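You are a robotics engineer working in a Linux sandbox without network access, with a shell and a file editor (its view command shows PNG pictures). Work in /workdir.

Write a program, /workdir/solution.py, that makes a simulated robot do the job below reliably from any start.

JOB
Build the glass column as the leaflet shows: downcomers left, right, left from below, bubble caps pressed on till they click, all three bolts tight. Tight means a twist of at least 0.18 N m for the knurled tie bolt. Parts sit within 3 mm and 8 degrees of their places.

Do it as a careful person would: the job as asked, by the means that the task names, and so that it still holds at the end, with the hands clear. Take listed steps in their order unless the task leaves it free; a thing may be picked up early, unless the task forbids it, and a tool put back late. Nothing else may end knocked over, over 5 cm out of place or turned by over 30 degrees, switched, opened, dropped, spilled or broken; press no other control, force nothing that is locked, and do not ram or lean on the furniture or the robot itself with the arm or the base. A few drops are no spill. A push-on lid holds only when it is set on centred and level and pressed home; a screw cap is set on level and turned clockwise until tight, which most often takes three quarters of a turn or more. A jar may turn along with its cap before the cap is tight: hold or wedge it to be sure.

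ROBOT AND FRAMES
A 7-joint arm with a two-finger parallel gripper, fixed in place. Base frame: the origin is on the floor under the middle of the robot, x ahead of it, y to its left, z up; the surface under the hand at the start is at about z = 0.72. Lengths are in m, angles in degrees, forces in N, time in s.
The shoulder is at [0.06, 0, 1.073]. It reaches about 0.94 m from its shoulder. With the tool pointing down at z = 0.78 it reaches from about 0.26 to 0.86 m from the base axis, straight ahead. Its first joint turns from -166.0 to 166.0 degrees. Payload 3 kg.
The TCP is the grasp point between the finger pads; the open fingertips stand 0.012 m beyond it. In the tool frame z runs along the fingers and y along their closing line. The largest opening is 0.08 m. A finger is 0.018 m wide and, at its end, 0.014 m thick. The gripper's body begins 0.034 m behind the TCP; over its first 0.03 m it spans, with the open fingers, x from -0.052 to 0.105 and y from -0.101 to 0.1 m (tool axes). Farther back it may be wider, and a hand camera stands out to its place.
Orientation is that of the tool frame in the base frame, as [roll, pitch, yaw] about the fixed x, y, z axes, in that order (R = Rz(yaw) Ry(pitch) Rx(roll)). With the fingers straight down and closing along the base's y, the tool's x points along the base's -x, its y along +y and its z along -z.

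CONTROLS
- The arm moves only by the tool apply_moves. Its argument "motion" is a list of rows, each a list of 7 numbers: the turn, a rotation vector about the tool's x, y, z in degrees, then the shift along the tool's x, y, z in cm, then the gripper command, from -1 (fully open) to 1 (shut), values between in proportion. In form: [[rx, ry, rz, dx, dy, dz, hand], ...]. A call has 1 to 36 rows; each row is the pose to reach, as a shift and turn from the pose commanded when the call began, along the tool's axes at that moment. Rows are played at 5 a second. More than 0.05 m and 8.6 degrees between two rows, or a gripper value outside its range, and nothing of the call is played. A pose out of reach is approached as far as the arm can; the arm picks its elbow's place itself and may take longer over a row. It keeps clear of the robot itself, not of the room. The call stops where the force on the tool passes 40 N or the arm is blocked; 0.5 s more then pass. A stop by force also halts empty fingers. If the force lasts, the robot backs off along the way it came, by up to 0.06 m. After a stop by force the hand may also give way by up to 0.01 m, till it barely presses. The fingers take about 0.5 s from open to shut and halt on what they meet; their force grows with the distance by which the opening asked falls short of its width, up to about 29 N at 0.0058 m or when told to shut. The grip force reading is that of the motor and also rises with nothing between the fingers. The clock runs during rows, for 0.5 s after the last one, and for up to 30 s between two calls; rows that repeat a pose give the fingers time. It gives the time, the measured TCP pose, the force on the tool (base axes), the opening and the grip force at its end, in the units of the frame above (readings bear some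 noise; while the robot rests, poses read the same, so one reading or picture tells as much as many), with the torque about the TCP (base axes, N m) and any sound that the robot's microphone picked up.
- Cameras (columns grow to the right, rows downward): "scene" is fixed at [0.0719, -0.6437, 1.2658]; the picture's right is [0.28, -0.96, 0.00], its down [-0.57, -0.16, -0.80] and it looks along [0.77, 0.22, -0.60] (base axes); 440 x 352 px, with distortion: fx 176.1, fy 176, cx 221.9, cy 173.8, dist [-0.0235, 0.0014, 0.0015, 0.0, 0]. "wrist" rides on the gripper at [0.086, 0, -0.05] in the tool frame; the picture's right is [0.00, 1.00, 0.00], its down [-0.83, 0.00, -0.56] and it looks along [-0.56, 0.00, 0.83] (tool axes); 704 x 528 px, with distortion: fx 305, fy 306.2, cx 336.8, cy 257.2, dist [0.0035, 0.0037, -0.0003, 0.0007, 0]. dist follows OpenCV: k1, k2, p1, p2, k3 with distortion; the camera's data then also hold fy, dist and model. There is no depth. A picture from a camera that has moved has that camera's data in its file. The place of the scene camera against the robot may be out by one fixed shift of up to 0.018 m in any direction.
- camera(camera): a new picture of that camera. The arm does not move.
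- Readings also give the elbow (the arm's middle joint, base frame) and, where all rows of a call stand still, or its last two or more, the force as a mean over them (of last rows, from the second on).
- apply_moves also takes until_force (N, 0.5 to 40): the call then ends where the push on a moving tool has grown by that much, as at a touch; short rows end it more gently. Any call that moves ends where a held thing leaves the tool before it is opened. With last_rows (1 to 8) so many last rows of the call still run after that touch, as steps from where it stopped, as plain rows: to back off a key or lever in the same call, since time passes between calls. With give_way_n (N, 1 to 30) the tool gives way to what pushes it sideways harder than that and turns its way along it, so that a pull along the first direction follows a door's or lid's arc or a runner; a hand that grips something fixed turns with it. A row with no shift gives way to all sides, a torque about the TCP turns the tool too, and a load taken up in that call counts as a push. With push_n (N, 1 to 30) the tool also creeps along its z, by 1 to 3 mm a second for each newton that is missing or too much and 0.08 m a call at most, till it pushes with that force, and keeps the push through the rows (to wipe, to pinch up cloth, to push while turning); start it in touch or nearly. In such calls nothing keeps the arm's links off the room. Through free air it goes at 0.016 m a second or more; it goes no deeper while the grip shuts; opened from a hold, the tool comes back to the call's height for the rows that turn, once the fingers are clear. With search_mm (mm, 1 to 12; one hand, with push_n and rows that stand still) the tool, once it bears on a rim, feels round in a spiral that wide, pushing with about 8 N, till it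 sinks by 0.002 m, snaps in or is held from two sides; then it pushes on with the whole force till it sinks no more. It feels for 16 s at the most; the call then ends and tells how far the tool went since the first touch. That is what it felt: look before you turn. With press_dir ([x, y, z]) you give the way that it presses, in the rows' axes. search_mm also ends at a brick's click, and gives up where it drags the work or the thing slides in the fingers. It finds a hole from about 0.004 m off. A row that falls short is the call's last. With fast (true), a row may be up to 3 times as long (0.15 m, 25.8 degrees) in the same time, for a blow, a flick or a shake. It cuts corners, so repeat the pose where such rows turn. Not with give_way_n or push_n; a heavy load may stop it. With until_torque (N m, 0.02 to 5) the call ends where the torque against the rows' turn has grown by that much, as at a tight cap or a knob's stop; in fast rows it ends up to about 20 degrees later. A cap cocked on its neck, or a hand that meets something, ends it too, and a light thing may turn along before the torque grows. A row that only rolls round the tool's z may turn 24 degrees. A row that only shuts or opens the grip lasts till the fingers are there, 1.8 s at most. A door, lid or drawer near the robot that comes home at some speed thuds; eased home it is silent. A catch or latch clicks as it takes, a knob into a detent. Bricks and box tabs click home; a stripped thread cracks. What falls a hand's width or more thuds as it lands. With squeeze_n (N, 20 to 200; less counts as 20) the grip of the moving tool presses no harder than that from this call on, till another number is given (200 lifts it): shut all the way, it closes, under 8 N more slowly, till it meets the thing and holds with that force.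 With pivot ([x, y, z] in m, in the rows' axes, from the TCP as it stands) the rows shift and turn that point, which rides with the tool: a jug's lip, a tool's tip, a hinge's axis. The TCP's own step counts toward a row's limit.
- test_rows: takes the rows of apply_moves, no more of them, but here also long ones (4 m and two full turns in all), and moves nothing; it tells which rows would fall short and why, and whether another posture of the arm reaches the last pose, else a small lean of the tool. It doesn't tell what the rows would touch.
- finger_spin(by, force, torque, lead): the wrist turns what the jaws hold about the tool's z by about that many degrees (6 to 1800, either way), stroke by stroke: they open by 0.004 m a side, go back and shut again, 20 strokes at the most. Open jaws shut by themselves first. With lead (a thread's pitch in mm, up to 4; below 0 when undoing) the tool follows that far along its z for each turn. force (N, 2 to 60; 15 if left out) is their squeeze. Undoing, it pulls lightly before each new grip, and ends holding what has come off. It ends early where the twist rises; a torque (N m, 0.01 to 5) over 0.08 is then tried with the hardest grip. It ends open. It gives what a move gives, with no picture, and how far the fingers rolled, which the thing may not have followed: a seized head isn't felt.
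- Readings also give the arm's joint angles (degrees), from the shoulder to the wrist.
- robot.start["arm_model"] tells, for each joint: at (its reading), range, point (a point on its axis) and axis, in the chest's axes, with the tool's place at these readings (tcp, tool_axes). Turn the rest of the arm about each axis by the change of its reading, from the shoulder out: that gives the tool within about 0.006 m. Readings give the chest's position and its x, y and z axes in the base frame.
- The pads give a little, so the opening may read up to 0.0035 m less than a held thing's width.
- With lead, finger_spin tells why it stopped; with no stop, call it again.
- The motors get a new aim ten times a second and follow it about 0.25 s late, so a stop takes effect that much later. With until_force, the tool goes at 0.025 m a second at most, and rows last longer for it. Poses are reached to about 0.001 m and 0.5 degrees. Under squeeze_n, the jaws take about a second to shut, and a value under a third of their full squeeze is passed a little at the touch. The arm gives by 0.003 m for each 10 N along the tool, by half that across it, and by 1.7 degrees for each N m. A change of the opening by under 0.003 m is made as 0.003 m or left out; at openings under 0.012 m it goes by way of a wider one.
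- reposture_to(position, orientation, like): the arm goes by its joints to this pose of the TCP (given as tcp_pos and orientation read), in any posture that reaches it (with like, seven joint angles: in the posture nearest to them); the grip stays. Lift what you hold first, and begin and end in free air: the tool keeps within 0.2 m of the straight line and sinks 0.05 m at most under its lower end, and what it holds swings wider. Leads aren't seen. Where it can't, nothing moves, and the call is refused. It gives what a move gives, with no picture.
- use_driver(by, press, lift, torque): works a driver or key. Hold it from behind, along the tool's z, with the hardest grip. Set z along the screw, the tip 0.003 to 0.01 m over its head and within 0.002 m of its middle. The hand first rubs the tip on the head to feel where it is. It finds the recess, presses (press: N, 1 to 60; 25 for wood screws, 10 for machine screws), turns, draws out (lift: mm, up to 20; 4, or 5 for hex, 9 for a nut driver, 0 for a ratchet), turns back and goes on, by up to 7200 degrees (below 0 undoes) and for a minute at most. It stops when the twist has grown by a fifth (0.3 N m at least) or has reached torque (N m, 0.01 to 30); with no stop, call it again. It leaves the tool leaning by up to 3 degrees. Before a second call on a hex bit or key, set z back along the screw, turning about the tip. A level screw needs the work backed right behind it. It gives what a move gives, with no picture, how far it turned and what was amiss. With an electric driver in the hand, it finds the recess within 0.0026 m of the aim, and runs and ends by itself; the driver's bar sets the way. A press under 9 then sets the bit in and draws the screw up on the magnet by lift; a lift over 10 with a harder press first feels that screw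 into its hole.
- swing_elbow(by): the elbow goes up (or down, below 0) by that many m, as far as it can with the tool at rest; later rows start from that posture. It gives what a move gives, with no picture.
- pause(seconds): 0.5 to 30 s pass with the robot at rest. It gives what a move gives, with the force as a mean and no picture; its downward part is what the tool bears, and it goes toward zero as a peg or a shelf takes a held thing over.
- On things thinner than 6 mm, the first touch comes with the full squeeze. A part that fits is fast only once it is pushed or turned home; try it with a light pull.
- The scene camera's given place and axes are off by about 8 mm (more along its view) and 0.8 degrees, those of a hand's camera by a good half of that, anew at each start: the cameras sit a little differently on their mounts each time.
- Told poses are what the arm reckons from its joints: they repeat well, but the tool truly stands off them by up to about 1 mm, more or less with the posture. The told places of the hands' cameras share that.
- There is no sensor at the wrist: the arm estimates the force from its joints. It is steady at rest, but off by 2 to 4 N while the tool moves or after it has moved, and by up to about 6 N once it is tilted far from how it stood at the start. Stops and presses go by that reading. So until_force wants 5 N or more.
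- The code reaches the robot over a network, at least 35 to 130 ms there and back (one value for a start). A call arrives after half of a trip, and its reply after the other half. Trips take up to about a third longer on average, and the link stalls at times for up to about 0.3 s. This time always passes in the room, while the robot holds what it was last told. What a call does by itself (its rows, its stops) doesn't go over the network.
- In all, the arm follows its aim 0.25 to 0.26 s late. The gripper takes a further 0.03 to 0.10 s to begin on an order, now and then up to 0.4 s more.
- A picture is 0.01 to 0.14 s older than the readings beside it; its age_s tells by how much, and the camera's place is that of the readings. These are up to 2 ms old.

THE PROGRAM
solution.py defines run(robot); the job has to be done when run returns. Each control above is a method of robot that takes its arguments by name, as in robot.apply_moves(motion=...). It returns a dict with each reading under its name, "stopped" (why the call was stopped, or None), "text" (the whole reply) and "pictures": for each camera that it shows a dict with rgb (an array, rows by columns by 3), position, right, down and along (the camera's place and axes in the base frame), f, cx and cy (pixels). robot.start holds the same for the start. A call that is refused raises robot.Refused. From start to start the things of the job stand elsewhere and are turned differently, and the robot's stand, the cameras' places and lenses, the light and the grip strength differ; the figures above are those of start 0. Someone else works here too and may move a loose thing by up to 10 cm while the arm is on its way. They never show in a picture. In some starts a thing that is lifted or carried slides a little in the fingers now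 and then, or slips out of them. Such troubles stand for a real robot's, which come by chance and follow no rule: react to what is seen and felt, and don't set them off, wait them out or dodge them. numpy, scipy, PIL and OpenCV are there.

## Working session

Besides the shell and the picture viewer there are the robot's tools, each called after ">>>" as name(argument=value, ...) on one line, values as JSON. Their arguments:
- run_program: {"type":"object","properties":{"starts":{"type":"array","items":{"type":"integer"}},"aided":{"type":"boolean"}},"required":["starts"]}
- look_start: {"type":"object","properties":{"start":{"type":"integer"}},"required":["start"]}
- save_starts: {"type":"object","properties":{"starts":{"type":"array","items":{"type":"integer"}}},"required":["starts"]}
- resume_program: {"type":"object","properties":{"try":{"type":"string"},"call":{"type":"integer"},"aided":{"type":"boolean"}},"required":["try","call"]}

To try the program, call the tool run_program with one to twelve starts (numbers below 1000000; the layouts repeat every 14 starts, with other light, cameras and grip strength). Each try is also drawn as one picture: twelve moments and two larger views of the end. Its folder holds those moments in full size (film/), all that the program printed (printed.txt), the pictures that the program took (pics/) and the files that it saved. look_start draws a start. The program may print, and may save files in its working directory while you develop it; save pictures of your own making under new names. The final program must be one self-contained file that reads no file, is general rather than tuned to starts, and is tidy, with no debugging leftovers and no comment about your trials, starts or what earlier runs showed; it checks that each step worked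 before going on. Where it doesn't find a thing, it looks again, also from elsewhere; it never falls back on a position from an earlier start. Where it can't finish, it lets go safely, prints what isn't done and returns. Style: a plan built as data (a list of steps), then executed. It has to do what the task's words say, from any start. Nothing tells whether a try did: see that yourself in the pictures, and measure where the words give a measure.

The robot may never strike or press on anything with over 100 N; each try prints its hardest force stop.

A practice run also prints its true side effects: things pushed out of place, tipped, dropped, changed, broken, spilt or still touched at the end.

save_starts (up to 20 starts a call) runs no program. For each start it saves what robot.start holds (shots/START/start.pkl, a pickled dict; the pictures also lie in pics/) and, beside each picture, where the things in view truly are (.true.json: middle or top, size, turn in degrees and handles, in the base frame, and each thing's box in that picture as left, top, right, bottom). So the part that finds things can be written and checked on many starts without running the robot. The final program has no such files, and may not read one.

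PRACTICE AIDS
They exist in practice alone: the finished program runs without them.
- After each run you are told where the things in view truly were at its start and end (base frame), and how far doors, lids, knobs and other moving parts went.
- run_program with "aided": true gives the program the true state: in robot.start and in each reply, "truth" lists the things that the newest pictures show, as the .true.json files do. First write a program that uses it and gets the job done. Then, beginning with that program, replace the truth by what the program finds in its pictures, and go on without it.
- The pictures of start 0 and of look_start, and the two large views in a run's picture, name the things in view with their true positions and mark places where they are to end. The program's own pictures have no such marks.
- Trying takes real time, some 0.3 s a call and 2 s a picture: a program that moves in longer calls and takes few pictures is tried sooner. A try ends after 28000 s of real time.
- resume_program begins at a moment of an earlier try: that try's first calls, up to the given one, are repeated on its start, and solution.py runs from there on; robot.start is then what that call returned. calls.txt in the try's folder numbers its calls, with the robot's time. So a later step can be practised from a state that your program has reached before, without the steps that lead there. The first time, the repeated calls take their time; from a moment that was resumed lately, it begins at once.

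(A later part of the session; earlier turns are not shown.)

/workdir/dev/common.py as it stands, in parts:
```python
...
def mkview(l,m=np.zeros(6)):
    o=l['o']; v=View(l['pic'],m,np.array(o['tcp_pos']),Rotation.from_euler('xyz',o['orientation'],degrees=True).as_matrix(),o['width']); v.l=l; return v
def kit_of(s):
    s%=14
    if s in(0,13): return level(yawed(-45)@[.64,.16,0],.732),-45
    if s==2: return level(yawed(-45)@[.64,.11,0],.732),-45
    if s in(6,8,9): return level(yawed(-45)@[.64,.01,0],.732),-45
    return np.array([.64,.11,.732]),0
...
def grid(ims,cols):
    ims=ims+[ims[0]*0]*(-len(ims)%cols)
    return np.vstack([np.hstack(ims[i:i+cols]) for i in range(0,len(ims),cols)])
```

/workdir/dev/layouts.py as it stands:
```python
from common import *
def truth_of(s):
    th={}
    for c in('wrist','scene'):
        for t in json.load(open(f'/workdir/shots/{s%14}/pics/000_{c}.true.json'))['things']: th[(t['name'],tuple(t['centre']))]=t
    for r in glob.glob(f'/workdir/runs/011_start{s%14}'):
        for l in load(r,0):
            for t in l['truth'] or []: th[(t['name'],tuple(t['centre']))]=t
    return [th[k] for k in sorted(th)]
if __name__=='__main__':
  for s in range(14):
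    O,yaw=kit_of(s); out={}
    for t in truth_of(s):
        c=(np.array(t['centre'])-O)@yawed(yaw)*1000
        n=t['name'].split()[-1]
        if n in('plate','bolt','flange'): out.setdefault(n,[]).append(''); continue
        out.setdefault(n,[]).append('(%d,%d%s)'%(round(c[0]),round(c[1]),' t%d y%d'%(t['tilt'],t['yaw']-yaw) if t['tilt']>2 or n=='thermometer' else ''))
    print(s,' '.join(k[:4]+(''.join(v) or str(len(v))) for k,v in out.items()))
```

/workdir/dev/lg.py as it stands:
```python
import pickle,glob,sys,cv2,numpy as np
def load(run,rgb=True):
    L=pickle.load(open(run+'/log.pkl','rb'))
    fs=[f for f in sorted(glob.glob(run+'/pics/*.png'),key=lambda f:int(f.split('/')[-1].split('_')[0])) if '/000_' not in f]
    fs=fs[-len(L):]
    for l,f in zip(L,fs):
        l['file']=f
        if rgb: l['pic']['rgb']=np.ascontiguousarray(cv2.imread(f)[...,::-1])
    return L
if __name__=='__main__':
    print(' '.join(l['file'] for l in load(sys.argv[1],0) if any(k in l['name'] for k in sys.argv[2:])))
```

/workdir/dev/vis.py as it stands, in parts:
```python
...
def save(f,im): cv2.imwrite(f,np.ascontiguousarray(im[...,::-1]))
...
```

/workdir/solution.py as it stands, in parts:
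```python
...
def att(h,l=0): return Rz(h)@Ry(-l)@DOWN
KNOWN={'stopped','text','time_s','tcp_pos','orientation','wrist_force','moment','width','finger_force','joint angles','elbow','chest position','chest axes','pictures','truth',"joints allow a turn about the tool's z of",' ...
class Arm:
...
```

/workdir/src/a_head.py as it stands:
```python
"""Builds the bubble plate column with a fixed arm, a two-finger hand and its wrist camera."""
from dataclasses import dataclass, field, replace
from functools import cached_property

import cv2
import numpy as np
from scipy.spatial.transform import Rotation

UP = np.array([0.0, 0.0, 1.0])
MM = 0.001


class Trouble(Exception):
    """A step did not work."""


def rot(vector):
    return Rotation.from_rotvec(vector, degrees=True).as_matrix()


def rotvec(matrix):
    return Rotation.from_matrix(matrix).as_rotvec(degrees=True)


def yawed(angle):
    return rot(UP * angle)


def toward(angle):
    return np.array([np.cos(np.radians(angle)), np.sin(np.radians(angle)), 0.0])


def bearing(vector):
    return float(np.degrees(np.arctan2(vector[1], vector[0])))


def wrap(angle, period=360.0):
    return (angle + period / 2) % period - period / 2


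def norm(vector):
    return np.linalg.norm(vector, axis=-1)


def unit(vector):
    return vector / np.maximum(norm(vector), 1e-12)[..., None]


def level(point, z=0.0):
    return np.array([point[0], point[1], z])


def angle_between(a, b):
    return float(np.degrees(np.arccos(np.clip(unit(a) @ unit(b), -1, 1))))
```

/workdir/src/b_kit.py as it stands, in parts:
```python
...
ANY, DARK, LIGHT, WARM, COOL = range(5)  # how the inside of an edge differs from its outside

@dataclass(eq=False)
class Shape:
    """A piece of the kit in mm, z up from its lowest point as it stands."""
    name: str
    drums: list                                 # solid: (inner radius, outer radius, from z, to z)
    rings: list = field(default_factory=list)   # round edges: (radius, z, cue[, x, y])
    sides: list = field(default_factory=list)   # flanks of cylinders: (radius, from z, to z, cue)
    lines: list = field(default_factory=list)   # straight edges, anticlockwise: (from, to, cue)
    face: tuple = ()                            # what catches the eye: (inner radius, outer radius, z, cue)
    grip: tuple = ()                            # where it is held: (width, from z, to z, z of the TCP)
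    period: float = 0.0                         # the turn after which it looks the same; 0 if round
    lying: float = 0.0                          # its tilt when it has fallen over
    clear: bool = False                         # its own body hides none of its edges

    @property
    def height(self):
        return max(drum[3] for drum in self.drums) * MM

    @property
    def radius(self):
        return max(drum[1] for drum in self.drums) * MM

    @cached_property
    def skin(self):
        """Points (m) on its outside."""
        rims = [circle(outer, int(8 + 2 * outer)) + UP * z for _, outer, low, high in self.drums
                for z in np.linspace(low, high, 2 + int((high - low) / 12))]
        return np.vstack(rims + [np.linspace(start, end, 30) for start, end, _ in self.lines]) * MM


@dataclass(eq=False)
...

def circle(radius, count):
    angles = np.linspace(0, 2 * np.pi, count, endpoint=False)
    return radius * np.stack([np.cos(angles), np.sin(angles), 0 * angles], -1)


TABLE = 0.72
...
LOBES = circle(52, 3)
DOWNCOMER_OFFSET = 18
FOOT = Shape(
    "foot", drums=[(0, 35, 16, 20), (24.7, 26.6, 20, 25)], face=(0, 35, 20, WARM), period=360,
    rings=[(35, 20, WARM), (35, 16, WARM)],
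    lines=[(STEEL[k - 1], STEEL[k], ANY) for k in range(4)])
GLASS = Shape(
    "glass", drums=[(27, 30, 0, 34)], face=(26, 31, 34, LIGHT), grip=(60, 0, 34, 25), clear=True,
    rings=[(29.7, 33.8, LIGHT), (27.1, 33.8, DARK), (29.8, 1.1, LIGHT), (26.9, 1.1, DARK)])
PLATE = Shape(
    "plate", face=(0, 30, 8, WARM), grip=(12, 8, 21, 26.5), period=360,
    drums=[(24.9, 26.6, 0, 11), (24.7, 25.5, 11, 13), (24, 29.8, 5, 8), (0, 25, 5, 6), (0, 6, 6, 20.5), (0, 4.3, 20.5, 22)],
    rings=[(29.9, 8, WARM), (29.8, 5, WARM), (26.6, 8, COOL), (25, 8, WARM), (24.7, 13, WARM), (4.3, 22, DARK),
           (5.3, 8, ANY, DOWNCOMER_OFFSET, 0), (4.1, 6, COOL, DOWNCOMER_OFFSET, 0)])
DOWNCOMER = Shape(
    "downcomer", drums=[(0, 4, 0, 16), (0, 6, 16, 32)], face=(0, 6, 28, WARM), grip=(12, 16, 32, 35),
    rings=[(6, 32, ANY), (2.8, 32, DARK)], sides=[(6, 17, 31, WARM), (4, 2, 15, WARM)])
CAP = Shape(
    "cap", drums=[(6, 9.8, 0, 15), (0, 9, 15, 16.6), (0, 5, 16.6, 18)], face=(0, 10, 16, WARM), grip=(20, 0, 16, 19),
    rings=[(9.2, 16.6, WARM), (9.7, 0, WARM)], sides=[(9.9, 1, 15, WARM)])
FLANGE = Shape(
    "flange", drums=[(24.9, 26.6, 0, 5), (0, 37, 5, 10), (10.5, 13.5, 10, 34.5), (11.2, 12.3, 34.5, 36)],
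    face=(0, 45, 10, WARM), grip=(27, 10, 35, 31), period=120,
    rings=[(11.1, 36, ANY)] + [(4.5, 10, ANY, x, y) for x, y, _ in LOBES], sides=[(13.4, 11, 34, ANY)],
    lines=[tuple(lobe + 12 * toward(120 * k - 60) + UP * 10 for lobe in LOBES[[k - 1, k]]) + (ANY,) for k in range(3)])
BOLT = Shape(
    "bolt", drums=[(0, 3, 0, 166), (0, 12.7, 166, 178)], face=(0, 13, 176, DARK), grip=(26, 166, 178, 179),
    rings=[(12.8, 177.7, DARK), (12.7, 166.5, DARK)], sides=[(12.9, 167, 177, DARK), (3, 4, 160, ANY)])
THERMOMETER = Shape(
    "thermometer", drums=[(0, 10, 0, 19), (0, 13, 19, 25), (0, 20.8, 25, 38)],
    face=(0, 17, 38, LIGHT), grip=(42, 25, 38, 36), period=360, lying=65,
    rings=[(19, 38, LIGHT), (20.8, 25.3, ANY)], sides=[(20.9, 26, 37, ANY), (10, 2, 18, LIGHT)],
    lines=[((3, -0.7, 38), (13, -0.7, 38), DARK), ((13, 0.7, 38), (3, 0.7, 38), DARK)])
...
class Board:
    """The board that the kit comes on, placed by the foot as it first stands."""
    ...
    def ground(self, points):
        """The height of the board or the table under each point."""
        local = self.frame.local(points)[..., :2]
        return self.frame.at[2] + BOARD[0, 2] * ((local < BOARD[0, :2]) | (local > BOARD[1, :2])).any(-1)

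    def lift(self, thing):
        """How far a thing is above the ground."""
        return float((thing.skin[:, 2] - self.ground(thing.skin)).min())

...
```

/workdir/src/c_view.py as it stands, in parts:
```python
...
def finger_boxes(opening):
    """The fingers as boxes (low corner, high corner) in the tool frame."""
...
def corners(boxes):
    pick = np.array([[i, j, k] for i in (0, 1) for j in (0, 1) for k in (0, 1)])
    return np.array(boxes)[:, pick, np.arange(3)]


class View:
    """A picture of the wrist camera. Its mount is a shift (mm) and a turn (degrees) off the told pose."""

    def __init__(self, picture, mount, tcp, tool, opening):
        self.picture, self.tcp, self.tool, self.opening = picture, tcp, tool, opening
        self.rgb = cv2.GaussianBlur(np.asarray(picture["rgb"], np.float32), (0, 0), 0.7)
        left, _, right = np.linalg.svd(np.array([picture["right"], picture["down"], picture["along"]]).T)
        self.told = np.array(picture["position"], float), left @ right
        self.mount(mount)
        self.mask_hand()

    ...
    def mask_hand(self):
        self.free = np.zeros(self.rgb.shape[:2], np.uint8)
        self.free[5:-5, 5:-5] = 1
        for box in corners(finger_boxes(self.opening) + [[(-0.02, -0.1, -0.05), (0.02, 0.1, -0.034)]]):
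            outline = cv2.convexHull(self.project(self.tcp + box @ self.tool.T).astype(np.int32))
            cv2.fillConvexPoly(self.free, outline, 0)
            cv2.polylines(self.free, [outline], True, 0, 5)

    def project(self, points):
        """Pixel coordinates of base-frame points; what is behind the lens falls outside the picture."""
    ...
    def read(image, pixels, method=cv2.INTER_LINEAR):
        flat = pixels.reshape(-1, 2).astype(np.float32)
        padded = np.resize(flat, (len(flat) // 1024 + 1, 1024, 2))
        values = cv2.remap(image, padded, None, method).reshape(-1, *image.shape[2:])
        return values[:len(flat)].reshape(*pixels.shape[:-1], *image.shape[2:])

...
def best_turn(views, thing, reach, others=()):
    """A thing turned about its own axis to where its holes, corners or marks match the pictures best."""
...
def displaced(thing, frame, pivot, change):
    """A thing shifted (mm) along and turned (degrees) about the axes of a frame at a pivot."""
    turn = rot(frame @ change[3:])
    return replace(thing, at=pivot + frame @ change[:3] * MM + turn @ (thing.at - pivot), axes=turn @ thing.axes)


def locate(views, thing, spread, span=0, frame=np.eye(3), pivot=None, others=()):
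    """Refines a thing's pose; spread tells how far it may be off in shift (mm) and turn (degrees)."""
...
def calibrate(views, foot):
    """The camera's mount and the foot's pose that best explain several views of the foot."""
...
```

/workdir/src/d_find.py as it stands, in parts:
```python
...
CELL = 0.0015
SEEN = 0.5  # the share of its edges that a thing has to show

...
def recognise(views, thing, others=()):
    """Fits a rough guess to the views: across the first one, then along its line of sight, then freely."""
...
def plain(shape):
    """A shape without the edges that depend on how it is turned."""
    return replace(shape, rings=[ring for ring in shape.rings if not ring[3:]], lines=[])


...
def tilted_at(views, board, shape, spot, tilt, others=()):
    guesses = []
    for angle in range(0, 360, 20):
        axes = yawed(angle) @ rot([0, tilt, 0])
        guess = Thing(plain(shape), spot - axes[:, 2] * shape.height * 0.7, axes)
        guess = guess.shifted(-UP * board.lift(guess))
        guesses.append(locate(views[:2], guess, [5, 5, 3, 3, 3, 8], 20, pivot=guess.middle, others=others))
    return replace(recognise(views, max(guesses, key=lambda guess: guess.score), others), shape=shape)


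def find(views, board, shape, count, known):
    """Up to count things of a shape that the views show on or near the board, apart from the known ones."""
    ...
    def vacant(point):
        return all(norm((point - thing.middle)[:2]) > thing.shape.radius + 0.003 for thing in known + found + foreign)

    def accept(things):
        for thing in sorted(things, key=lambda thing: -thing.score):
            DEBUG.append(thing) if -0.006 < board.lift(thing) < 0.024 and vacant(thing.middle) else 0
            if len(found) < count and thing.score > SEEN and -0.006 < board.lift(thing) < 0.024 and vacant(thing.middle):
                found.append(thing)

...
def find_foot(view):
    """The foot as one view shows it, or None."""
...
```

View /tmp/o.png

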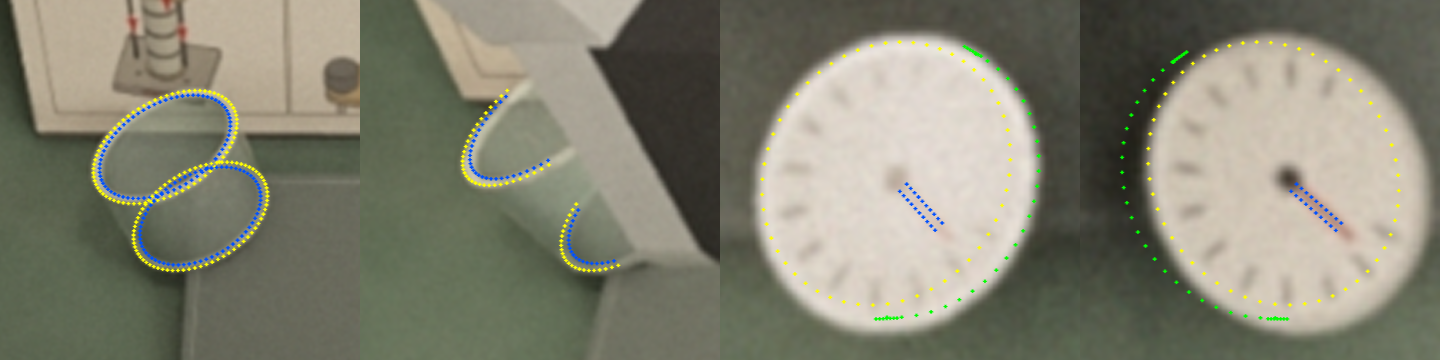

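```bash
cd /workdir && sed -i 's/rings=\[(19, 38, LIGHT), (20.8, 25.3, ANY)\]/rings=[(19, 38, LIGHT), (20.8, 37.5, ANY), (20.8, 25.3, ANY)]/' src/b_kit.py && python - <<'E'
import pickle
d=pickle.load(open('shots/0/start.pkl','rb'))
print(d.keys()); print(d['arm_model'])
E
grep -n -i "cap" runs/008_start7/printed.txt | head -8 | cut -c1-700; grep -n -i -B1 -A3 "snap" runs/008_start7/printed.txt | cut -c1-330 | head -12; tail -32 runs/010_start7/printed.txt | cut -c1-200 | head -20
```

```text
dict_keys(['stopped', 'text', 'time_s', 'tcp_pos', 'orientation', 'wrist_force', 'moment', 'width', 'finger_force', 'joint angles', 'elbow', 'chest position', 'chest axes', 'pictures', 'arm_model'])
{'at': [1.02, -28.38, -47.57, 134.26, -22.32, 67.46, -33.97], 'range': [[-164.0, 164.0], [-99.0, 99.0], [-164.0, 164.0], [6.0, 174.0], [-164.0, 164.0], [-33.0, 179.0], [-209.0, 119.0]], 'point': [[0.06, 0.0, 0.0], [0.06, 0.0, 0.0], [-0.0902, -0.0027, 0.278], [-0.0401, -0.0627, 0.3045], [0.2609, -0.3028, 0.2273], [0.2609, -0.3028, 0.2273], [0.3339, -0.3519, 0.1202]], 'axis': [[0.0, 0.0, 1.0], [-0.0179, 0.9998, 0.0], [-0.4752, -0.0085, 0.8798], [0.6373, 0.6862, 0.3508], [0.7662, -0.515, -0.3844], [0.558, 0.8298, 0.0003], [-0.0007, 0.0009, -1.0]], 'slides': [False, False, False, False, False, False, False], 'tcp': [0.3338, -0.3518, 0.0202], 'tool_axes': [[-1.0, -0.001, 0.0007], [-0.001, 1.0, 0.0009], [-0.0007, 0.0009, -1.0]]}
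22:PICK cap
53:PICK cap
84:PICK cap
27-   true ([0.64, 0.111, 0.799], 100.0, 0, [0.79, 0.808])
28:  press [0.6411 0.1098 0.8065] [179.8, -0.2, 99.7] F [0.2, 0.9, 0.6] M [-0.25, 0.09, 0.08] w 0.0194 41.9 stopped in row 8: the force on the tool changed by as much as was asked; the commanded pose now lies on the row's line, as far along as the tool got 92.8 {'heard': 'snap', 'stopped in row 8': "the force on the tool changed
29-  rest [0.6397 0.1103 0.8063] [179.9, -0.2, 99.7] F [0.2, -0.2, -0.9] M [-0.12, 0.06, 0.13] w 0.0194 41.3 None 93.9 {}
30-   true ([0.639, 0.111, 0.798], 100.0, 0, [0.789, 0.807])
31-   true ([0.639, 0.11, 0.798], 99.0, 0, [0.789, 0.807])
--
58-   true ([0.641, 0.11, 0.836], -90.0, 0, [0.827, 0.845])
59:  press [0.642  0.1102 0.8436] [-179.7, 0.1, -90.0] F [-4.1, 0.3, 27.0] M [-0.07, 0.34, 0.16] w 0.0194 42.1 None 183.5 {'heard': 'snap'}
60-  rest [0.642  0.1102 0.8436] [-179.7, 0.1, -90.0] F [-3.9, 0.2, 26.6] M [-0.07, 0.33, 0.16] w 0.0194 42.6 None 184.6 {}
61-   true ([0.642, 0.11, 0.835], -90.0, 0, [0.826, 0.844])
62-   true ([0.642, 0.11, 0.835], -90.0, 0, [0.826, 0.844])
--
3 2 turn 44.8 spring 0.0 Mz 0.0 -0.04 0.11 False None ([0.614, 0.065, 0.829], -92.0, 0, [0.74, 0.919]) ([0.653, 0.11, 0.91], -90.0, 0, [0.892, 0.928])
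4 0 turn 45.2 spring 0.0 Mz -0.02 -0.02 0.05 False None ([0.692, 0.11, 0.829], -138.0, 0, [0.74, 0.918]) ([0.653, 0.11, 0.91], -90.0, 0, [0.892, 0.928])
4 1 turn 45.2 spring 0.1 Mz 0.08 0.06 0.08 False None ([0.614, 0.155, 0.829], -137.0, 0, [0.74, 0.918]) ([0.653, 0.11, 0.91], -90.0, 0, [0.892, 0.928])
4 2 turn 44.8 spring 0.0 Mz 0.07 0.18 0.16 False None ([0.614, 0.065, 0.829], -137.0, 0, [0.74, 0.918]) ([0.653, 0.11, 0.91], -90.0, 0, [0.892, 0.928])
5 0 turn 45.2 spring 0.0 Mz 0.05 0.13 0.06 False None ([0.692, 0.11, 0.829], 177.0, 0, [0.74, 0.918]) ([0.653, 0.11, 0.91], -90.0, 0, [0.892, 0.928])
5 1 turn 44.8 spring 0.0 Mz 0.03 0.0 0.03 False None ([0.614, 0.155, 0.829], 178.0, 0, [0.74, 0.918]) ([0.653, 0.11, 0.91], -90.0, 0, [0.892, 0.928])
5 2 turn 44.9 spring 0.0 Mz 0.15 0.13 0.15 False None ([0.614, 0.065, 0.829], 178.0, 0, [0.74, 0.918]) ([0.653, 0.11, 0.91], -90.0, 0, [0.892, 0.928])
6 0 turn 45.2 spring 0.0 Mz 0.0 0.08 0.08 False None ([0.692, 0.11, 0.829], 132.0, 0, [0.74, 0.918]) ([0.653, 0.111, 0.91], -90.0, 0, [0.892, 0.928])
6 1 turn 44.9 spring 0.0 Mz 0.12 0.1 0.12 False None ([0.614, 0.155, 0.829], 133.0, 0, [0.74, 0.918]) ([0.653, 0.111, 0.91], -90.0, 0, [0.892, 0.928])
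6 2 turn 45.0 spring 0.0 Mz 0.03 0.17 0.19 False None ([0.614, 0.065, 0.829], 133.0, 0, [0.74, 0.918]) ([0.653, 0.111, 0.91], -90.0, 0, [0.892, 0.928])
7 0 turn 45.3 spring 0.0 Mz 0.13 0.08 0.05 False None ([0.692, 0.11, 0.829], 87.0, 0, [0.74, 0.918]) ([0.653, 0.111, 0.91], -90.0, 0, [0.892, 0.928])
7 1 turn 44.9 spring 0.0 Mz -0.05 0.1 0.1 False None ([0.614, 0.155, 0.829], 87.0, 0, [0.74, 0.918]) ([0.653, 0.111, 0.91], -90.0, 0, [0.892, 0.928])
7 2 turn 45.1 spring 0.0 Mz 0.07 -0.01 0.02 False None ([0.614, 0.065, 0.829], 88.0, 0, [0.74, 0.918]) ([0.653, 0.111, 0.91], -90.0, 0, [0.892, 0.928])
8 0 turn 45.3 spring 0.0 Mz 0.09 0.0 0.03 False None ([0.692, 0.11, 0.829], 42.0, 0, [0.74, 0.918]) ([0.653, 0.111, 0.91], -90.0, 0, [0.892, 0.928])
8 1 turn 45.1 spring 0.0 Mz 0.0 0.07 0.05 False None ([0.614, 0.155, 0.829], 42.0, 0, [0.74, 0.918]) ([0.653, 0.111, 0.91], -90.0, 0, [0.892, 0.928])
8 2 turn 45.1 spring 0.0 Mz 0.05 -0.02 0.04 False None ([0.614, 0.065, 0.829], 43.0, 0, [0.74, 0.918]) ([0.653, 0.111, 0.91], -90.0, 0, [0.892, 0.928])
9 0 turn 45.0 spring 0.0 Mz 0.02 -0.09 -0.06 False None ([0.692, 0.11, 0.829], -3.0, 0, [0.739, 0.918]) ([0.653, 0.111, 0.91], -90.0, 0, [0.892, 0.928])
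9 1 turn 45.0 spring 0.0 Mz 0.0 0.18 0.05 False None ([0.614, 0.155, 0.829], -4.0, 0, [0.739, 0.918]) ([0.653, 0.111, 0.91], -90.0, 0, [0.892, 0.928])
9 2 turn 44.9 spring 0.0 Mz 0.0 0.17 0.02 False None ([0.614, 0.065, 0.829], -2.0, 0, [0.739, 0.918]) ([0.653, 0.111, 0.91], -90.0, 0, [0.892, 0.928])
10 0 turn 45.0 spring 0.0 Mz 0.0 0.01 0.05 False None ([0.692, 0.11, 0.829], -48.0, 0, [0.739, 0.918]) ([0.653, 0.111, 0.91], -90.0, 0, [0.892, 0.928])
```

```bash
cd /workdir/dev && python - <<'E'
from common import *
L=load('../runs/008_start7'); m=pickle.load(open('cal.pkl','rb'))[7][0]
def crop(v,p,h,size=360):
    c=v.project(p); s=size/2/h
    M=np.array([[-s,0,size/2+s*c[0]],[0,-s,size/2+s*c[1]]]); return cv2.warpAffine(v.picture['rgb'],M,(size,size),flags=cv2.INTER_CUBIC)
ims=[]
for i,dz,h in ((23,.02,150),(25,.06,110),(28,.03,120),(30,.06,100),(33,.03,90),(41,.06,100),(78,.17,50),(95,.08,130)):
    v=mkview(L[i],m); ims.append(crop(v,v.tcp-UP*dz,h))
save('/tmp/o.png',grid(ims,4))
E
```

```text
(no output)
```

View /tmp/o.png

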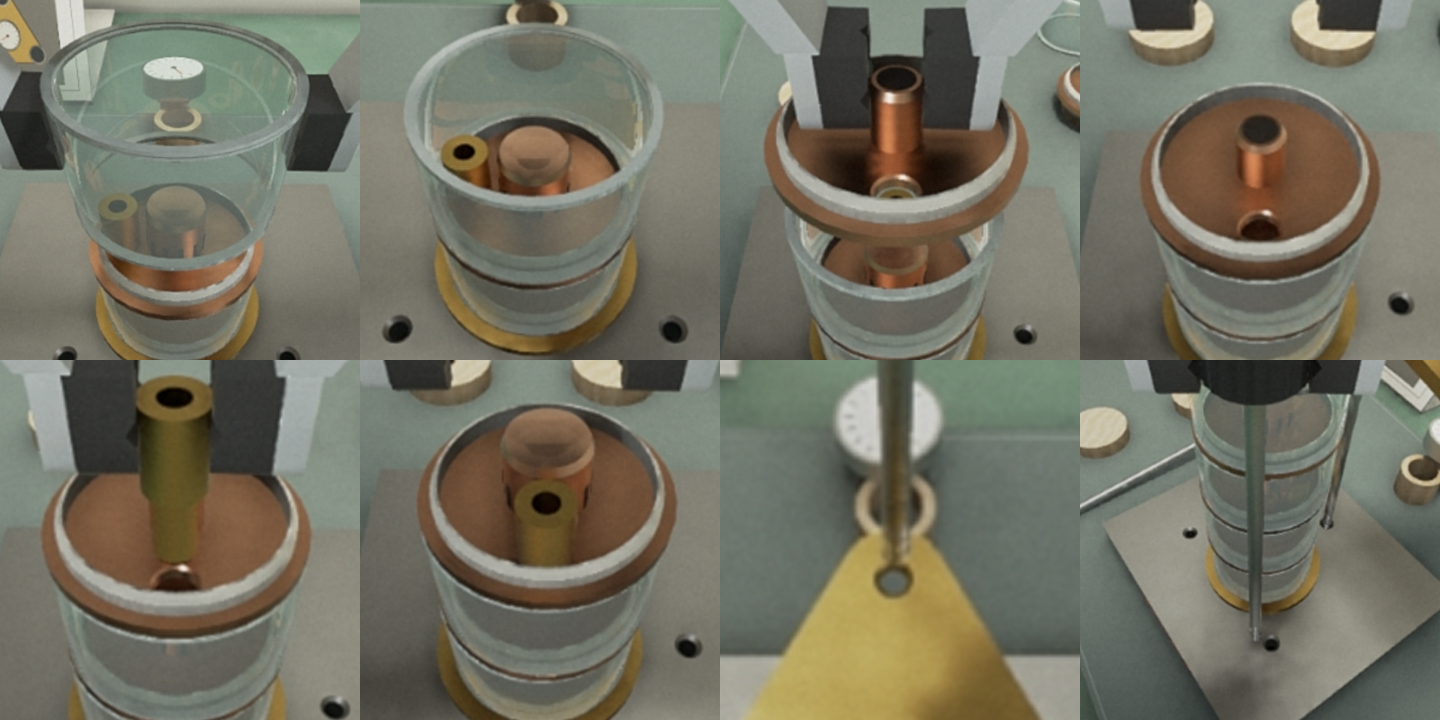

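```bash
cd /workdir && python - <<'E'
s=open('src/b_kit.py').read()
i=s.index('@dataclass(eq=False)\nclass Thing'); j=s.index('def circle')
s=s[:i]+'''@dataclass(eq=False)
class Thing(Placed):
    """A shape somewhere, and the share of its edges that the pictures bore out."""
    shape: Shape
    at: np.ndarray
    axes: np.ndarray = field(default_factory=lambda: np.eye(3))
    score: float = 0.0

    @property
    def skin(self):
        return self.at + self.shape.skin @ self.axes.T

    @property
    def top(self):
        return self.point(z=self.shape.height)

    @property
    def middle(self):
        return self.point(z=self.shape.height / 2)

    @property
    def tilt(self):
        return angle_between(self.axes[:, 2], UP)

    @property
    def yaw(self):
        return bearing(self.axes[:, 0])


'''+s[s.index('TABLE = '):]
s=s.replace("(width, from z, to z, z of the TCP)","(width, z, the most that the hand may lean)")
for a,b in (("(60, 0, 34, 25)","(60, 19, 35)"),("(12, 8, 21, 26.5)","(12, 19.5, 15)"),("(12, 16, 32, 35)","(12, 28, 45)"),("(20, 0, 16, 19)","(20, 12, 30)"),("(27, 10, 35, 31)","(27, 24, 30)"),("(26, 166, 178, 179)","(26, 173, 45)"),("(42, 25, 38, 36)","(42, 30.5, 45)")):
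    assert a in s; s=s.replace("grip="+a,"grip="+b)
s=s.replace('''    @cached_property
    def skin''','''    @cached_property
    def extent(self):
        """How far it reaches from its axis."""
        return norm(self.skin[:, :2]).max()

    @cached_property
    def skin''')
s=s.replace("rings=[(6, 32, ANY), (2.8, 32, DARK)]","rings=[(6, 32, ANY), (2.8, 32, DARK), (3.6, 0.4, WARM)]")
open('src/b_kit.py','w').write(s)
open('src/a_head.py','a').write('''def turn_onto(a, b):
    """The smallest rotation that takes one direction to another."""
    return rot(unit(np.cross(a, b)) * angle_between(a, b))


def circle(radius, count):
    angles = np.linspace(0, 2 * np.pi, count, endpoint=False)
    return radius * np.stack([np.cos(angles), np.sin(angles), 0 * angles], -1)


class Placed:
    """Anything with an origin (at) and axes."""

    def point(self, x=0.0, y=0.0, z=0.0):
        return self.at + self.axes @ [x, y, z]

    def local(self, points):
        return (points - self.at) @ self.axes

    def spun(self, angle):
        return replace(self, axes=self.axes @ yawed(angle))

    def shifted(self, shift):
        return replace(self, at=self.at + shift)

    def raised(self, height):
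        return self.shifted(UP * height)

    def turned(self, turn, pivot):
        return replace(self, at=pivot + turn @ (self.at - pivot), axes=turn @ self.axes)

    def seen_from(self, frame):
        return replace(self, at=frame.local(self.at), axes=frame.axes.T @ self.axes)

    def carried_by(self, frame):
        return replace(self, at=frame.point(*self.at), axes=frame.axes @ self.axes)


@dataclass(eq=False)
class Pose(Placed):
    """The TCP and the tool's axes."""
    at: np.ndarray
    axes: np.ndarray


''')
s=open('src/c_view.py').read()
s=s.replace("def __init__(self, picture, mount, tcp, tool, opening):\n        self.picture, self.tcp, self.tool, self.opening = picture, tcp, tool, opening","def __init__(self, picture, mount, pose, opening):\n        self.picture, self.pose, self.opening = picture, pose, opening")
s=s.replace("self.tcp + box @ self.tool.T","self.pose.at + box @ self.pose.axes.T")
s=s.replace('''    turn = rot(frame @ change[3:])
    return replace(thing, at=pivot + frame @ change[:3] * MM + turn @ (thing.at - pivot), axes=turn @ thing.axes)
''','''    return thing.turned(rot(frame @ change[3:]), pivot).shifted(frame @ change[:3] * MM)
''')
open('src/c_view.py','w').write(s)
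s=open('dev/common.py').read()
s=s.replace("View(l['pic'],m,np.array(o['tcp_pos']),Rotation.from_euler('xyz',o['orientation'],degrees=True).as_matrix(),o['width']); v.l=l","View(l['pic'],m,Pose(np.array(o['tcp_pos']),Rotation.from_euler('xyz',o['orientation'],degrees=True).as_matrix()),o['width']); v.tcp,v.tool=v.pose.at,v.pose.axes; v.l=l")
open('dev/common.py','w').write(s)
s=open('src/d_find.py').read()
s=s.replace("            DEBUG.append(thing) if -0.006 < board.lift(thing) < 0.024 and vacant(thing.middle) else 0\n","")
s=s.replace("SEEN = 0.5 ","SEEN = 0.47 ").replace("[5, 5, 3, 3, 3, 8], 20,","[5, 5, 3, 3, 3, 8], 25,")
open('src/d_find.py','w').write(s)
E
cat > src/e_arm.py <<'E'
# ---------------------------------------------------------------- the arm

WIDE, SHUT = 0.08, 0.0
TOUCH = 8  # N


def attitude(heading, lean=0.0):
    """Tool axes with the camera looking along a heading, and the fingers leaning that way from straight down."""
    return yawed(heading) @ rot([0, -lean, 0]) @ np.diag([-1.0, 1.0, -1.0])


class Arm:
    """Moves the tool and keeps track of where it was told to go (aim) and where it is (pose)."""

    def __init__(self, robot):
        self.robot, self.mount, self.opening, self.heard = robot, np.zeros(6), WIDE, ""
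        self.note(robot.start)
        self.aim = self.pose
        self.shoulder = np.array(robot.start["chest position"]) + [0.06, 0, 0]

    def note(self, reply):
        self.pose = Pose(np.array(reply["tcp_pos"]), Rotation.from_euler("xyz", reply["orientation"], degrees=True).as_matrix())
        self.force, self.moment, self.width = np.array(reply["wrist_force"]), np.array(reply["moment"]), reply["width"]
        self.heard += str(reply.get("heard", ""))

    def look(self):
        return View(self.robot.camera(camera="wrist")["pictures"]["wrist"], self.mount, self.pose, self.width)

    def roll(self, pose):
        """How far the last joint is from the middle of its range in a pose."""
        return wrap(bearing(pose.axes[:, 1]) - bearing(pose.at - self.shoulder) - 135)

    def wrist(self, pose):
        back = pose.point(z=-0.207)
        out = back - self.shoulder
        return back - 0.088 * unit(out - pose.axes[:, 2] * (out @ pose.axes[:, 2]))

    def stretch(self, pose):
        """The share of the arm's full length that a pose needs."""
        return norm(self.wrist(pose) - self.shoulder) / 0.7194

    def reaches(self, pose):
        return 0.4 < self.stretch(pose) < 0.988 and abs(self.roll(pose)) < 150

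    def between(self, start, end, step=0.04, turn=8.0):
        """Poses along a straight line, rolling the way that the last joint allows."""
        swing = self.roll(end) - self.roll(start) + wrap(bearing(end.at - self.shoulder) - bearing(start.at - self.shoulder))
        rest = rotvec((yawed(swing) @ start.axes).T @ end.axes)
        count = int(max(norm(end.at - start.at) / step, norm(UP * swing + start.axes @ rest) / turn)) + 1
        return [Pose(start.at + share * (end.at - start.at), yawed(share * swing) @ start.axes @ rot(share * rest))
                for share in np.arange(1, count + 1) / count]

    def play(self, poses, **options):
        """Goes through poses, one a row. Tells whether it got to the last."""
        while poses:
            steps = [pose.seen_from(self.aim) for pose in poses[:36]]
            steps = list(takewhile(lambda step: norm(rotvec(step.axes)) < 150, steps))
            rows = [[*rotvec(step.axes), *step.at * 100, 1 - 2 * self.opening / WIDE] for step in steps]
            reply = self.robot.apply_moves(motion=np.array(rows).tolist(), **options)
            self.note(reply)
            start, end, poses = self.aim, poses[len(rows) - 1], poses[len(rows):]
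            if reply["stopped"]:
                way = unit(end.at - start.at)
                on_line = Pose(start.at + way * (way @ (self.pose.at - start.at)), start.axes)
                straight = norm(on_line.at - self.pose.at) < 0.002 and norm(rotvec(start.axes.T @ end.axes)) < 0.2
                self.aim = on_line if straight and "line" in reply["stopped"] else self.pose
                return False
            trust = 0.3 if norm(end.at - start.at) > 0.02 and "until_force" not in options else 0.0
            self.aim = Pose(end.at + trust * (self.pose.at - end.at), end.axes @ rot(trust * rotvec(end.axes.T @ self.pose.axes)))
        return True

    def go(self, *waypoints, step=0.04):
        """Moves through free air."""
        poses = []
        for start, end in zip((self.aim, *waypoints), waypoints):
            if norm(end.at - start.at) > 1e-4 or norm(rotvec(start.axes.T @ end.axes)) > 0.05:
                poses += self.between(start, end, step) + [end]
        if not self.play(poses):
            raise Trouble("the arm was stopped on its way")

    def feel(self, end, step=0.002, force=TOUCH):
        """Moves slowly, until it touches something. Tells whether it got there."""
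        return self.play(self.between(self.aim, end, step) + [end], until_force=force)

    def grip(self, opening, **options):
        self.opening = min(opening, WIDE)
        self.play([self.aim] * 2, **options)

    def relax(self, pushed_from):
        """Takes back the push that has built up since the force read pushed_from."""
        if self.force[2] - pushed_from[2] > 3 and self.pose.at[2] - self.aim.at[2] > 0.0007:
            self.play([self.aim.raised(self.pose.at[2] - self.aim.at[2])] * 2)


E
cat > src/f_plan.py <<'E'
# ---------------------------------------------------------------- room for the hand

PAD = 0.007  # from the TCP to where the pads bear on a part
HAND = [[(-0.025, -0.104, -0.105), (0.025, 0.104, -0.031)],   # boxes in the tool frame: body,
        [(-0.035, -0.06, -0.105), (0.035, 0.06, -0.031)],
        [(-0.055, -0.02, -0.083), (-0.03, 0.02, -0.042)],     # bracket,
        [(0.03, -0.019, -0.088), (0.111, 0.019, -0.043)],     # camera,
        [(-0.033, -0.093, -0.153), (0.033, 0.0, -0.105)],     # plug
        [(-0.048, -0.025, -0.28), (0.048, 0.025, -0.105)],    # and wrist
        [(-0.04, -0.046, -0.28), (0.04, 0.046, -0.105)]]
FOREARM = 0.06  # its radius
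ANGLES = np.arange(0, 360, 15)
LEANS = (0, 8, -8, 15, -15, 22, -22, 29, -29, 35, -35, 45, -45)


def open_for(shape):
    return min(shape.grip[0] * MM + 0.01, WIDE)


class Room:
    """The things that the hand has to keep clear of, each as if it reached down to the table."""

    def __init__(self, arm, board, things):
        self.arm, self.board = arm, board
        points = np.vstack([board.leaflet] + [thing.skin for thing in board.holders + things])
        points = points[np.argsort(-points[:, 2])]
        self.tops = points[np.unique(np.rint(points[:, :2] / 0.002), axis=0, return_index=True)[1]]
        points = np.vstack([self.tops - UP * drop for drop in np.arange(0, 0.3, 0.02)])
        self.points = points[points[:, 2] > board.frame.at[2]]

    def gaps(self, pose, opening, held=None):
        """The distances of the near points and of the ground from the hand, what it holds and the forearm."""
        boxes = np.array(finger_boxes(opening) + HAND)
        local = pose.local(self.points)
        local = local[(norm(local[:, :2]) < 0.14) & (local[:, 2] < 0.04)]
        gaps = [norm(np.maximum(np.maximum(boxes[:, :1] - local, local - boxes[:, 1:]), 0)).min(0)]
        lowest = pose.at + corners(boxes).reshape(-1, 3) @ pose.axes.T
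        forearm = np.linspace(self.arm.wrist(pose), self.arm.shoulder, 20)[:7]
        tall = self.tops[self.tops[:, 2] > forearm[:, 2].min() - 0.1]
        gaps += [lowest[:, 2] - self.board.ground(lowest), norm(tall - forearm[:, None]).min(0) - FOREARM]
        if held:
            local, shape = held.carried_by(pose).local(self.points), held.shape
            gaps.append(np.maximum(norm(local[:, :2]) - shape.extent, abs(local[:, 2] - shape.height / 2) - shape.height / 2))
        return np.concatenate(gaps)

    def clear(self, poses, opening, held=None, margin=0.01):
        return all(self.gaps(pose, opening, held).min() > margin for pose in poses)

    def route(self, start, end, opening, held=None):
        """Waypoints straight up, across at the lowest safe height, and straight down."""
        near = norm((end.at - start.at)[:2]) < 0.01
        for height in max(start.at[2], end.at[2]) + np.arange(0, 0.4, 0.015):
            over = [replace(pose, at=level(pose.at, height)) for pose in (start, end)]
            if self.clear(self.arm.between(*over, 0.012, 6), opening, held, 0.004 if near else 0.012):
                return [*over, end]
        raise Trouble("there is no clear way for the hand")

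    def grasp(self, thing, angle, lean):
        """The tool's pose to hold a thing, with the fingertips no lower on it than when they don't lean."""
        dip = 0.005 * (np.cos(np.radians(lean)) - 1) + 0.009 * abs(np.sin(np.radians(lean)))
        axes = thing.axes @ attitude(angle, lean)
        pose = Pose(thing.point(z=thing.shape.grip[1] * MM + dip * (abs(lean) < 35)) - PAD * axes[:, 2], axes)
        tips = pose.at + corners(finger_boxes(open_for(thing.shape))).reshape(-1, 3) @ axes.T
        return pose.raised(np.clip((self.board.ground(tips) - tips[:, 2]).max() + 0.002, 0, 0.007))

    def cost(self, pose, opening):
        """How awkward a pose is; infinite where the hand can't be."""
        if not self.arm.reaches(pose) or pose.axes[2, 2] > -0.6:
            return np.inf
        gaps = self.gaps(pose, opening)
        strain = 60 * max(self.arm.stretch(pose) - 0.97, 0) + 10 * abs(pose.axes[2, 1]) + abs(self.arm.roll(pose)) / 2000
        return np.log1p(np.exp(2 - gaps / 0.003).sum()) + strain if gaps.min() > 0.001 else np.inf

    def transfer(self, thing, goal, keyed=True):
        """The best way to take a thing and put it at a goal: (cost, pose to take it, pose to put it)."""
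        shape, best = thing.shape, (np.inf, None, None)
        apart = (ANGLES[:, None] - ANGLES) % (shape.period if keyed and shape.period else 1)
        for lean in LEANS:
            penalty = abs(lean) / 8
            if abs(lean) > shape.grip[2] or penalty > best[0]:
                break
            takes, puts = ([self.grasp(place, angle, lean) for angle in ANGLES] for place in (thing, goal))
            costs = [np.array([self.cost(pose, open_for(shape)) for pose in poses]) for poses in (takes, puts)]
            rolls = [np.array([self.arm.roll(pose) for pose in poses]) for poses in (takes, puts)]
            swing = abs(rolls[0] - self.arm.roll(self.arm.aim))[:, None] + 1.5 * abs(rolls[0][:, None] - rolls[1])
            total = np.where(apart == 0, costs[0][:, None] + costs[1] + swing / 2000 + penalty, np.inf)
            take, put = np.unravel_index(total.argmin(), total.shape)
            if total[take, put] < best[0]:
                best = total[take, put], takes[take], puts[put]
        return best

    def second_view(self, first, opening):
        """A pose near the first from which the camera sees the same place from another direction."""
        ahead, aside = -unit(level(first.axes[:, 0])), unit(level(first.axes[:, 1]))
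        for shift in (0.07 * ahead, 0.06 * aside, -0.06 * aside, 0.035 * ahead, -0.05 * ahead):
            pose = first.shifted(shift + 0.02 * UP)
            if self.arm.reaches(pose) and self.clear(self.arm.between(first, pose, 0.012), opening, margin=0.004):
                return pose
        return first.raised(0.1)

    def free_places(self, thing):
        """Places within easy reach where a thing can stand by itself, the nearest first."""
        grid = self.board.grid(0.02, 0.1).reshape(-1, 3)
        around = self.board.ground(grid[:, None] + circle(thing.shape.extent + 0.01, 8))
        grid[:, 2] = around[:, 0]
        grid = grid[(np.ptp(around, axis=1) == 0) & (norm((grid - self.arm.shoulder)[:, :2]) < 0.68)]
        grid = grid[cKDTree(self.tops[:, :2]).query(grid[:, :2])[0] > thing.shape.extent + 0.04]
        return [Thing(thing.shape, place) for place in grid[np.argsort(norm(grid - thing.at))]]

    def pull(self, glass):
        """Where the shut fingers start and end, inside a far glass, to slide it nearer."""
        outward, best = bearing(glass.at - self.arm.shoulder), (np.inf, None, None)
        near = cKDTree(self.tops[self.tops[:, 2] < glass.top[2] + 0.02, :2])
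        for veer, length, axes in product((0, -20, 20, -40, 40), (0.09, 0.06, 0.04),
                                          (attitude(outward, 33), attitude(outward + 180, -33))):
            way = -toward(outward + veer)
            path = glass.at + np.linspace(0.3, 1, 8)[:, None] * length * way
            start = Pose(glass.top + 0.002 * UP - 0.012 * toward(outward), axes)
            end = start.shifted(way * (length + 0.005))
            free = near.query(path[:, :2])[0].min() - glass.shape.radius
            overhang = np.mean(self.board.ground(path[-1] + circle(glass.shape.radius, 12)) < glass.at[2] - 0.006)
            cost = (self.cost(start, SHUT) + self.cost(end, SHUT) + abs(veer) / 40 - 30 * length + 10 * overhang
                    + (0.02 / free if free > 0.004 else np.inf))
            if cost < best[0]:
                best = cost, start, end
        return best[1:]


E
sed -i 's/^from functools import cached_property$/&\nfrom itertools import product, takewhile/; s/^from scipy.spatial.transform import Rotation$/from scipy.spatial import cKDTree\n&/' src/a_head.py
cat > src/g_job.py <<'E'
# ---------------------------------------------------------------- the job

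STOCK = {FLANGE: 1, PLATE: 3, BOLT: 3, GLASS: 4, THERMOMETER: 1, DOWNCOMER: 3, CAP: 3}
COLUMN = Shape("column", drums=[(0, 65, 16, 186), (0, 14, 186, 196)])
CALIBRATION_VIEWS = [  # (x, y, z) from the foot, heading, lean
    ((0.02, 0, 0.1), 0, 0), ((0, -0.02, 0.1), -80, 0), ((0, 0.02, 0.1), 90, 0), ((0, 0.02, 0.1), 90, -25)]
SURVEY_VIEWS = ([((0.04, y, 0.25), 160, -15) for y in (0.0, -0.24, 0.3)]
                + [((-0.04, y, 0.24), 0, -15) for y in (0.36, 0.18, 0.0, -0.16, -0.32)])


@dataclass(frozen=True)
class Seat:
    """Where a part belongs: on which other, where on that (mm), how far it goes in (mm), how it is turned."""
    name: str
    shape: Shape
    on: str
    offset: tuple
    depth: float
    yaw: float = 0.0


class Builder:
    def __init__(self, robot):
        self.arm, self.board = Arm(robot), None
        self.built, self.loose, self.held = {}, [], None

    # ---- looking

    def things(self, but=None):
        return [thing for thing in [*self.built.values(), *self.loose] if thing is not but]

    def room(self, but=None):
        return Room(self.arm, self.board, self.things(but))

    def look_from(self, frame, place, heading, lean):
        self.arm.go(Pose(np.array(place), attitude(heading, lean)).carried_by(frame))
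        return self.arm.look()

    def find_board(self):
        arm = self.arm
        foot, height = find_foot(arm.look()), max(arm.aim.at[2], TABLE + 0.33)
        for heading in (0, -40, 40, -75, 75):
            if not foot:
                arm.go(Pose(level(arm.shoulder + 0.45 * toward(heading), height), attitude(heading)))
                foot = find_foot(arm.look())
        if foot:
            arm.go(Pose(level(foot.point(x=-0.05), height), attitude(foot.yaw)))
            overview = self.look_from(foot, (-0.02, 0, 0.2), 0, 0)
            foot = find_foot(overview)
        if not foot:
            raise Trouble("the foot is nowhere to be seen")
        arm.mount, foot = calibrate([overview] + [self.look_from(foot, *view) for view in CALIBRATION_VIEWS], foot)
        trace("mount", arm.mount, foot)  # dev
        if foot.score < 0.6:
            raise Trouble("the views of the foot don't agree")
        self.board, self.built = Board(foot), {"foot": foot}

    def survey(self):
        """Looks the whole board over and lists the parts that aren't built in yet."""
        self.arm.opening = WIDE
        self.arm.go(self.arm.aim.raised(max(self.board.frame.at[2] + 0.25 - self.arm.aim.at[2], 0)))
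        views = [self.look_from(self.board.frame, *view) for view in SURVEY_VIEWS]
        built, self.loose = [replace(thing, shape=plain(FOOT)) if thing.shape is FOOT else thing for thing in self.built.values()], []
        for shape, count in STOCK.items():
            count -= sum(thing.shape is shape for thing in built)
            if count:
                self.loose += find(views, self.board, shape, count, built + self.loose)
        trace("survey", len(self.loose), *self.loose)  # dev

    def measure(self, views, thing):
        """A thing's pose from close views."""
        others, shape = self.board.holders + self.things(thing), thing.shape
        fitted = recognise(views, replace(thing, shape=plain(shape)) if shape.period == 360 else thing, others)
        if shape.period == 360:
            fitted = best_turn(views, replace(fitted, shape=shape), 1, others)
        lean = 3
        if np.radians(fitted.tilt) * max(2 * shape.radius, shape.height) < 0.0015:
            fitted, lean = fitted.turned(turn_onto(fitted.axes[:, 2], UP), fitted.middle), 0
        return locate(views, fitted, [2, 2, 2, lean, lean, 3], pivot=fitted.middle, others=others)

    def examine(self, thing, grasp):
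        """Looks closely at a loose thing, ending above the pose to grasp it; returns it as it is now."""
        self.arm.opening = max(open_for(thing.shape), 0.04)
        near = grasp.raised(0.035)
        self.travel(self.room(thing).second_view(near, self.arm.opening))
        views = [self.arm.look()]
        self.arm.go(near)
        seen = self.measure(views + [self.arm.look()], thing)
        trace("examined", seen)  # dev
        self.loose.remove(thing)
        if seen.score < 0.4:
            self.loose = []
            raise Trouble(f"the {thing.shape.name} is no longer where it was")
        self.loose.append(seen)
        return seen

    # ---- handling

    def travel(self, pose):
        self.arm.go(*self.room().route(self.arm.aim, pose, max(self.arm.opening, self.arm.width), self.held))

    def holds(self):
        return self.held is not None and abs(self.arm.width + 0.001 - self.held.shape.grip[0] * MM) < 0.003

    def take(self, thing, grasp):
        arm = self.arm
        arm.opening = open_for(thing.shape)
        arm.go(*self.room(thing).route(arm.aim, grasp.raised(0.03), arm.width))
        if not arm.feel(grasp, 0.005):
            self.loose = []
            raise Trouble(f"the fingers met something above the {thing.shape.name}")
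        self.loose.remove(thing)
        held = thing.seen_from(Pose(arm.pose.at, grasp.axes))
        self.held = replace(held, at=held.at * [1, 0, 1])
        arm.grip(SHUT)
        if not self.holds():
            raise Trouble(f"the fingers did not close on the {thing.shape.name}")
        arm.go(arm.aim.raised(0.05 if thing.shape is BOLT else 0.025), step=0.012)

    def check_hold(self):
        """Looks at how the part sits in the fingers now."""
        if not self.holds():
            raise Trouble(f"the {self.held.shape.name} has left the fingers")
        view = self.arm.look()
        thing = self.held.carried_by(view.pose)
        kept = locate([view], thing, [0.05, 0.05, 0, 0, 0, 0], frame=view.pose.axes)
        slid = locate([view], thing, [3, 0.05, 3, 0, 3, 0], 6, view.pose.axes, view.pose.point(z=PAD))
        trace("in hand", thing, kept, slid)  # dev
        if slid.score > kept.score + 0.2:
            self.held = slid.seen_from(view.pose)

    def pose_for(self, goal, like):
        """The tool's pose, close to a given one, that brings the held part to a goal."""
        pose = like.turned(turn_onto(self.held.carried_by(like).axes[:, 2], goal.axes[:, 2]), like.at)
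        return pose.shifted(goal.at - self.held.carried_by(pose).at)

    def insert(self, goal, like, depth, slack):
        """Lowers the held part by depth into its place, to within slack; where it meets a rim, it tries beside."""
        arm = self.arm
        self.travel(self.pose_for(goal, like).shifted(goal.axes[:, 2] * (depth + 0.012)))
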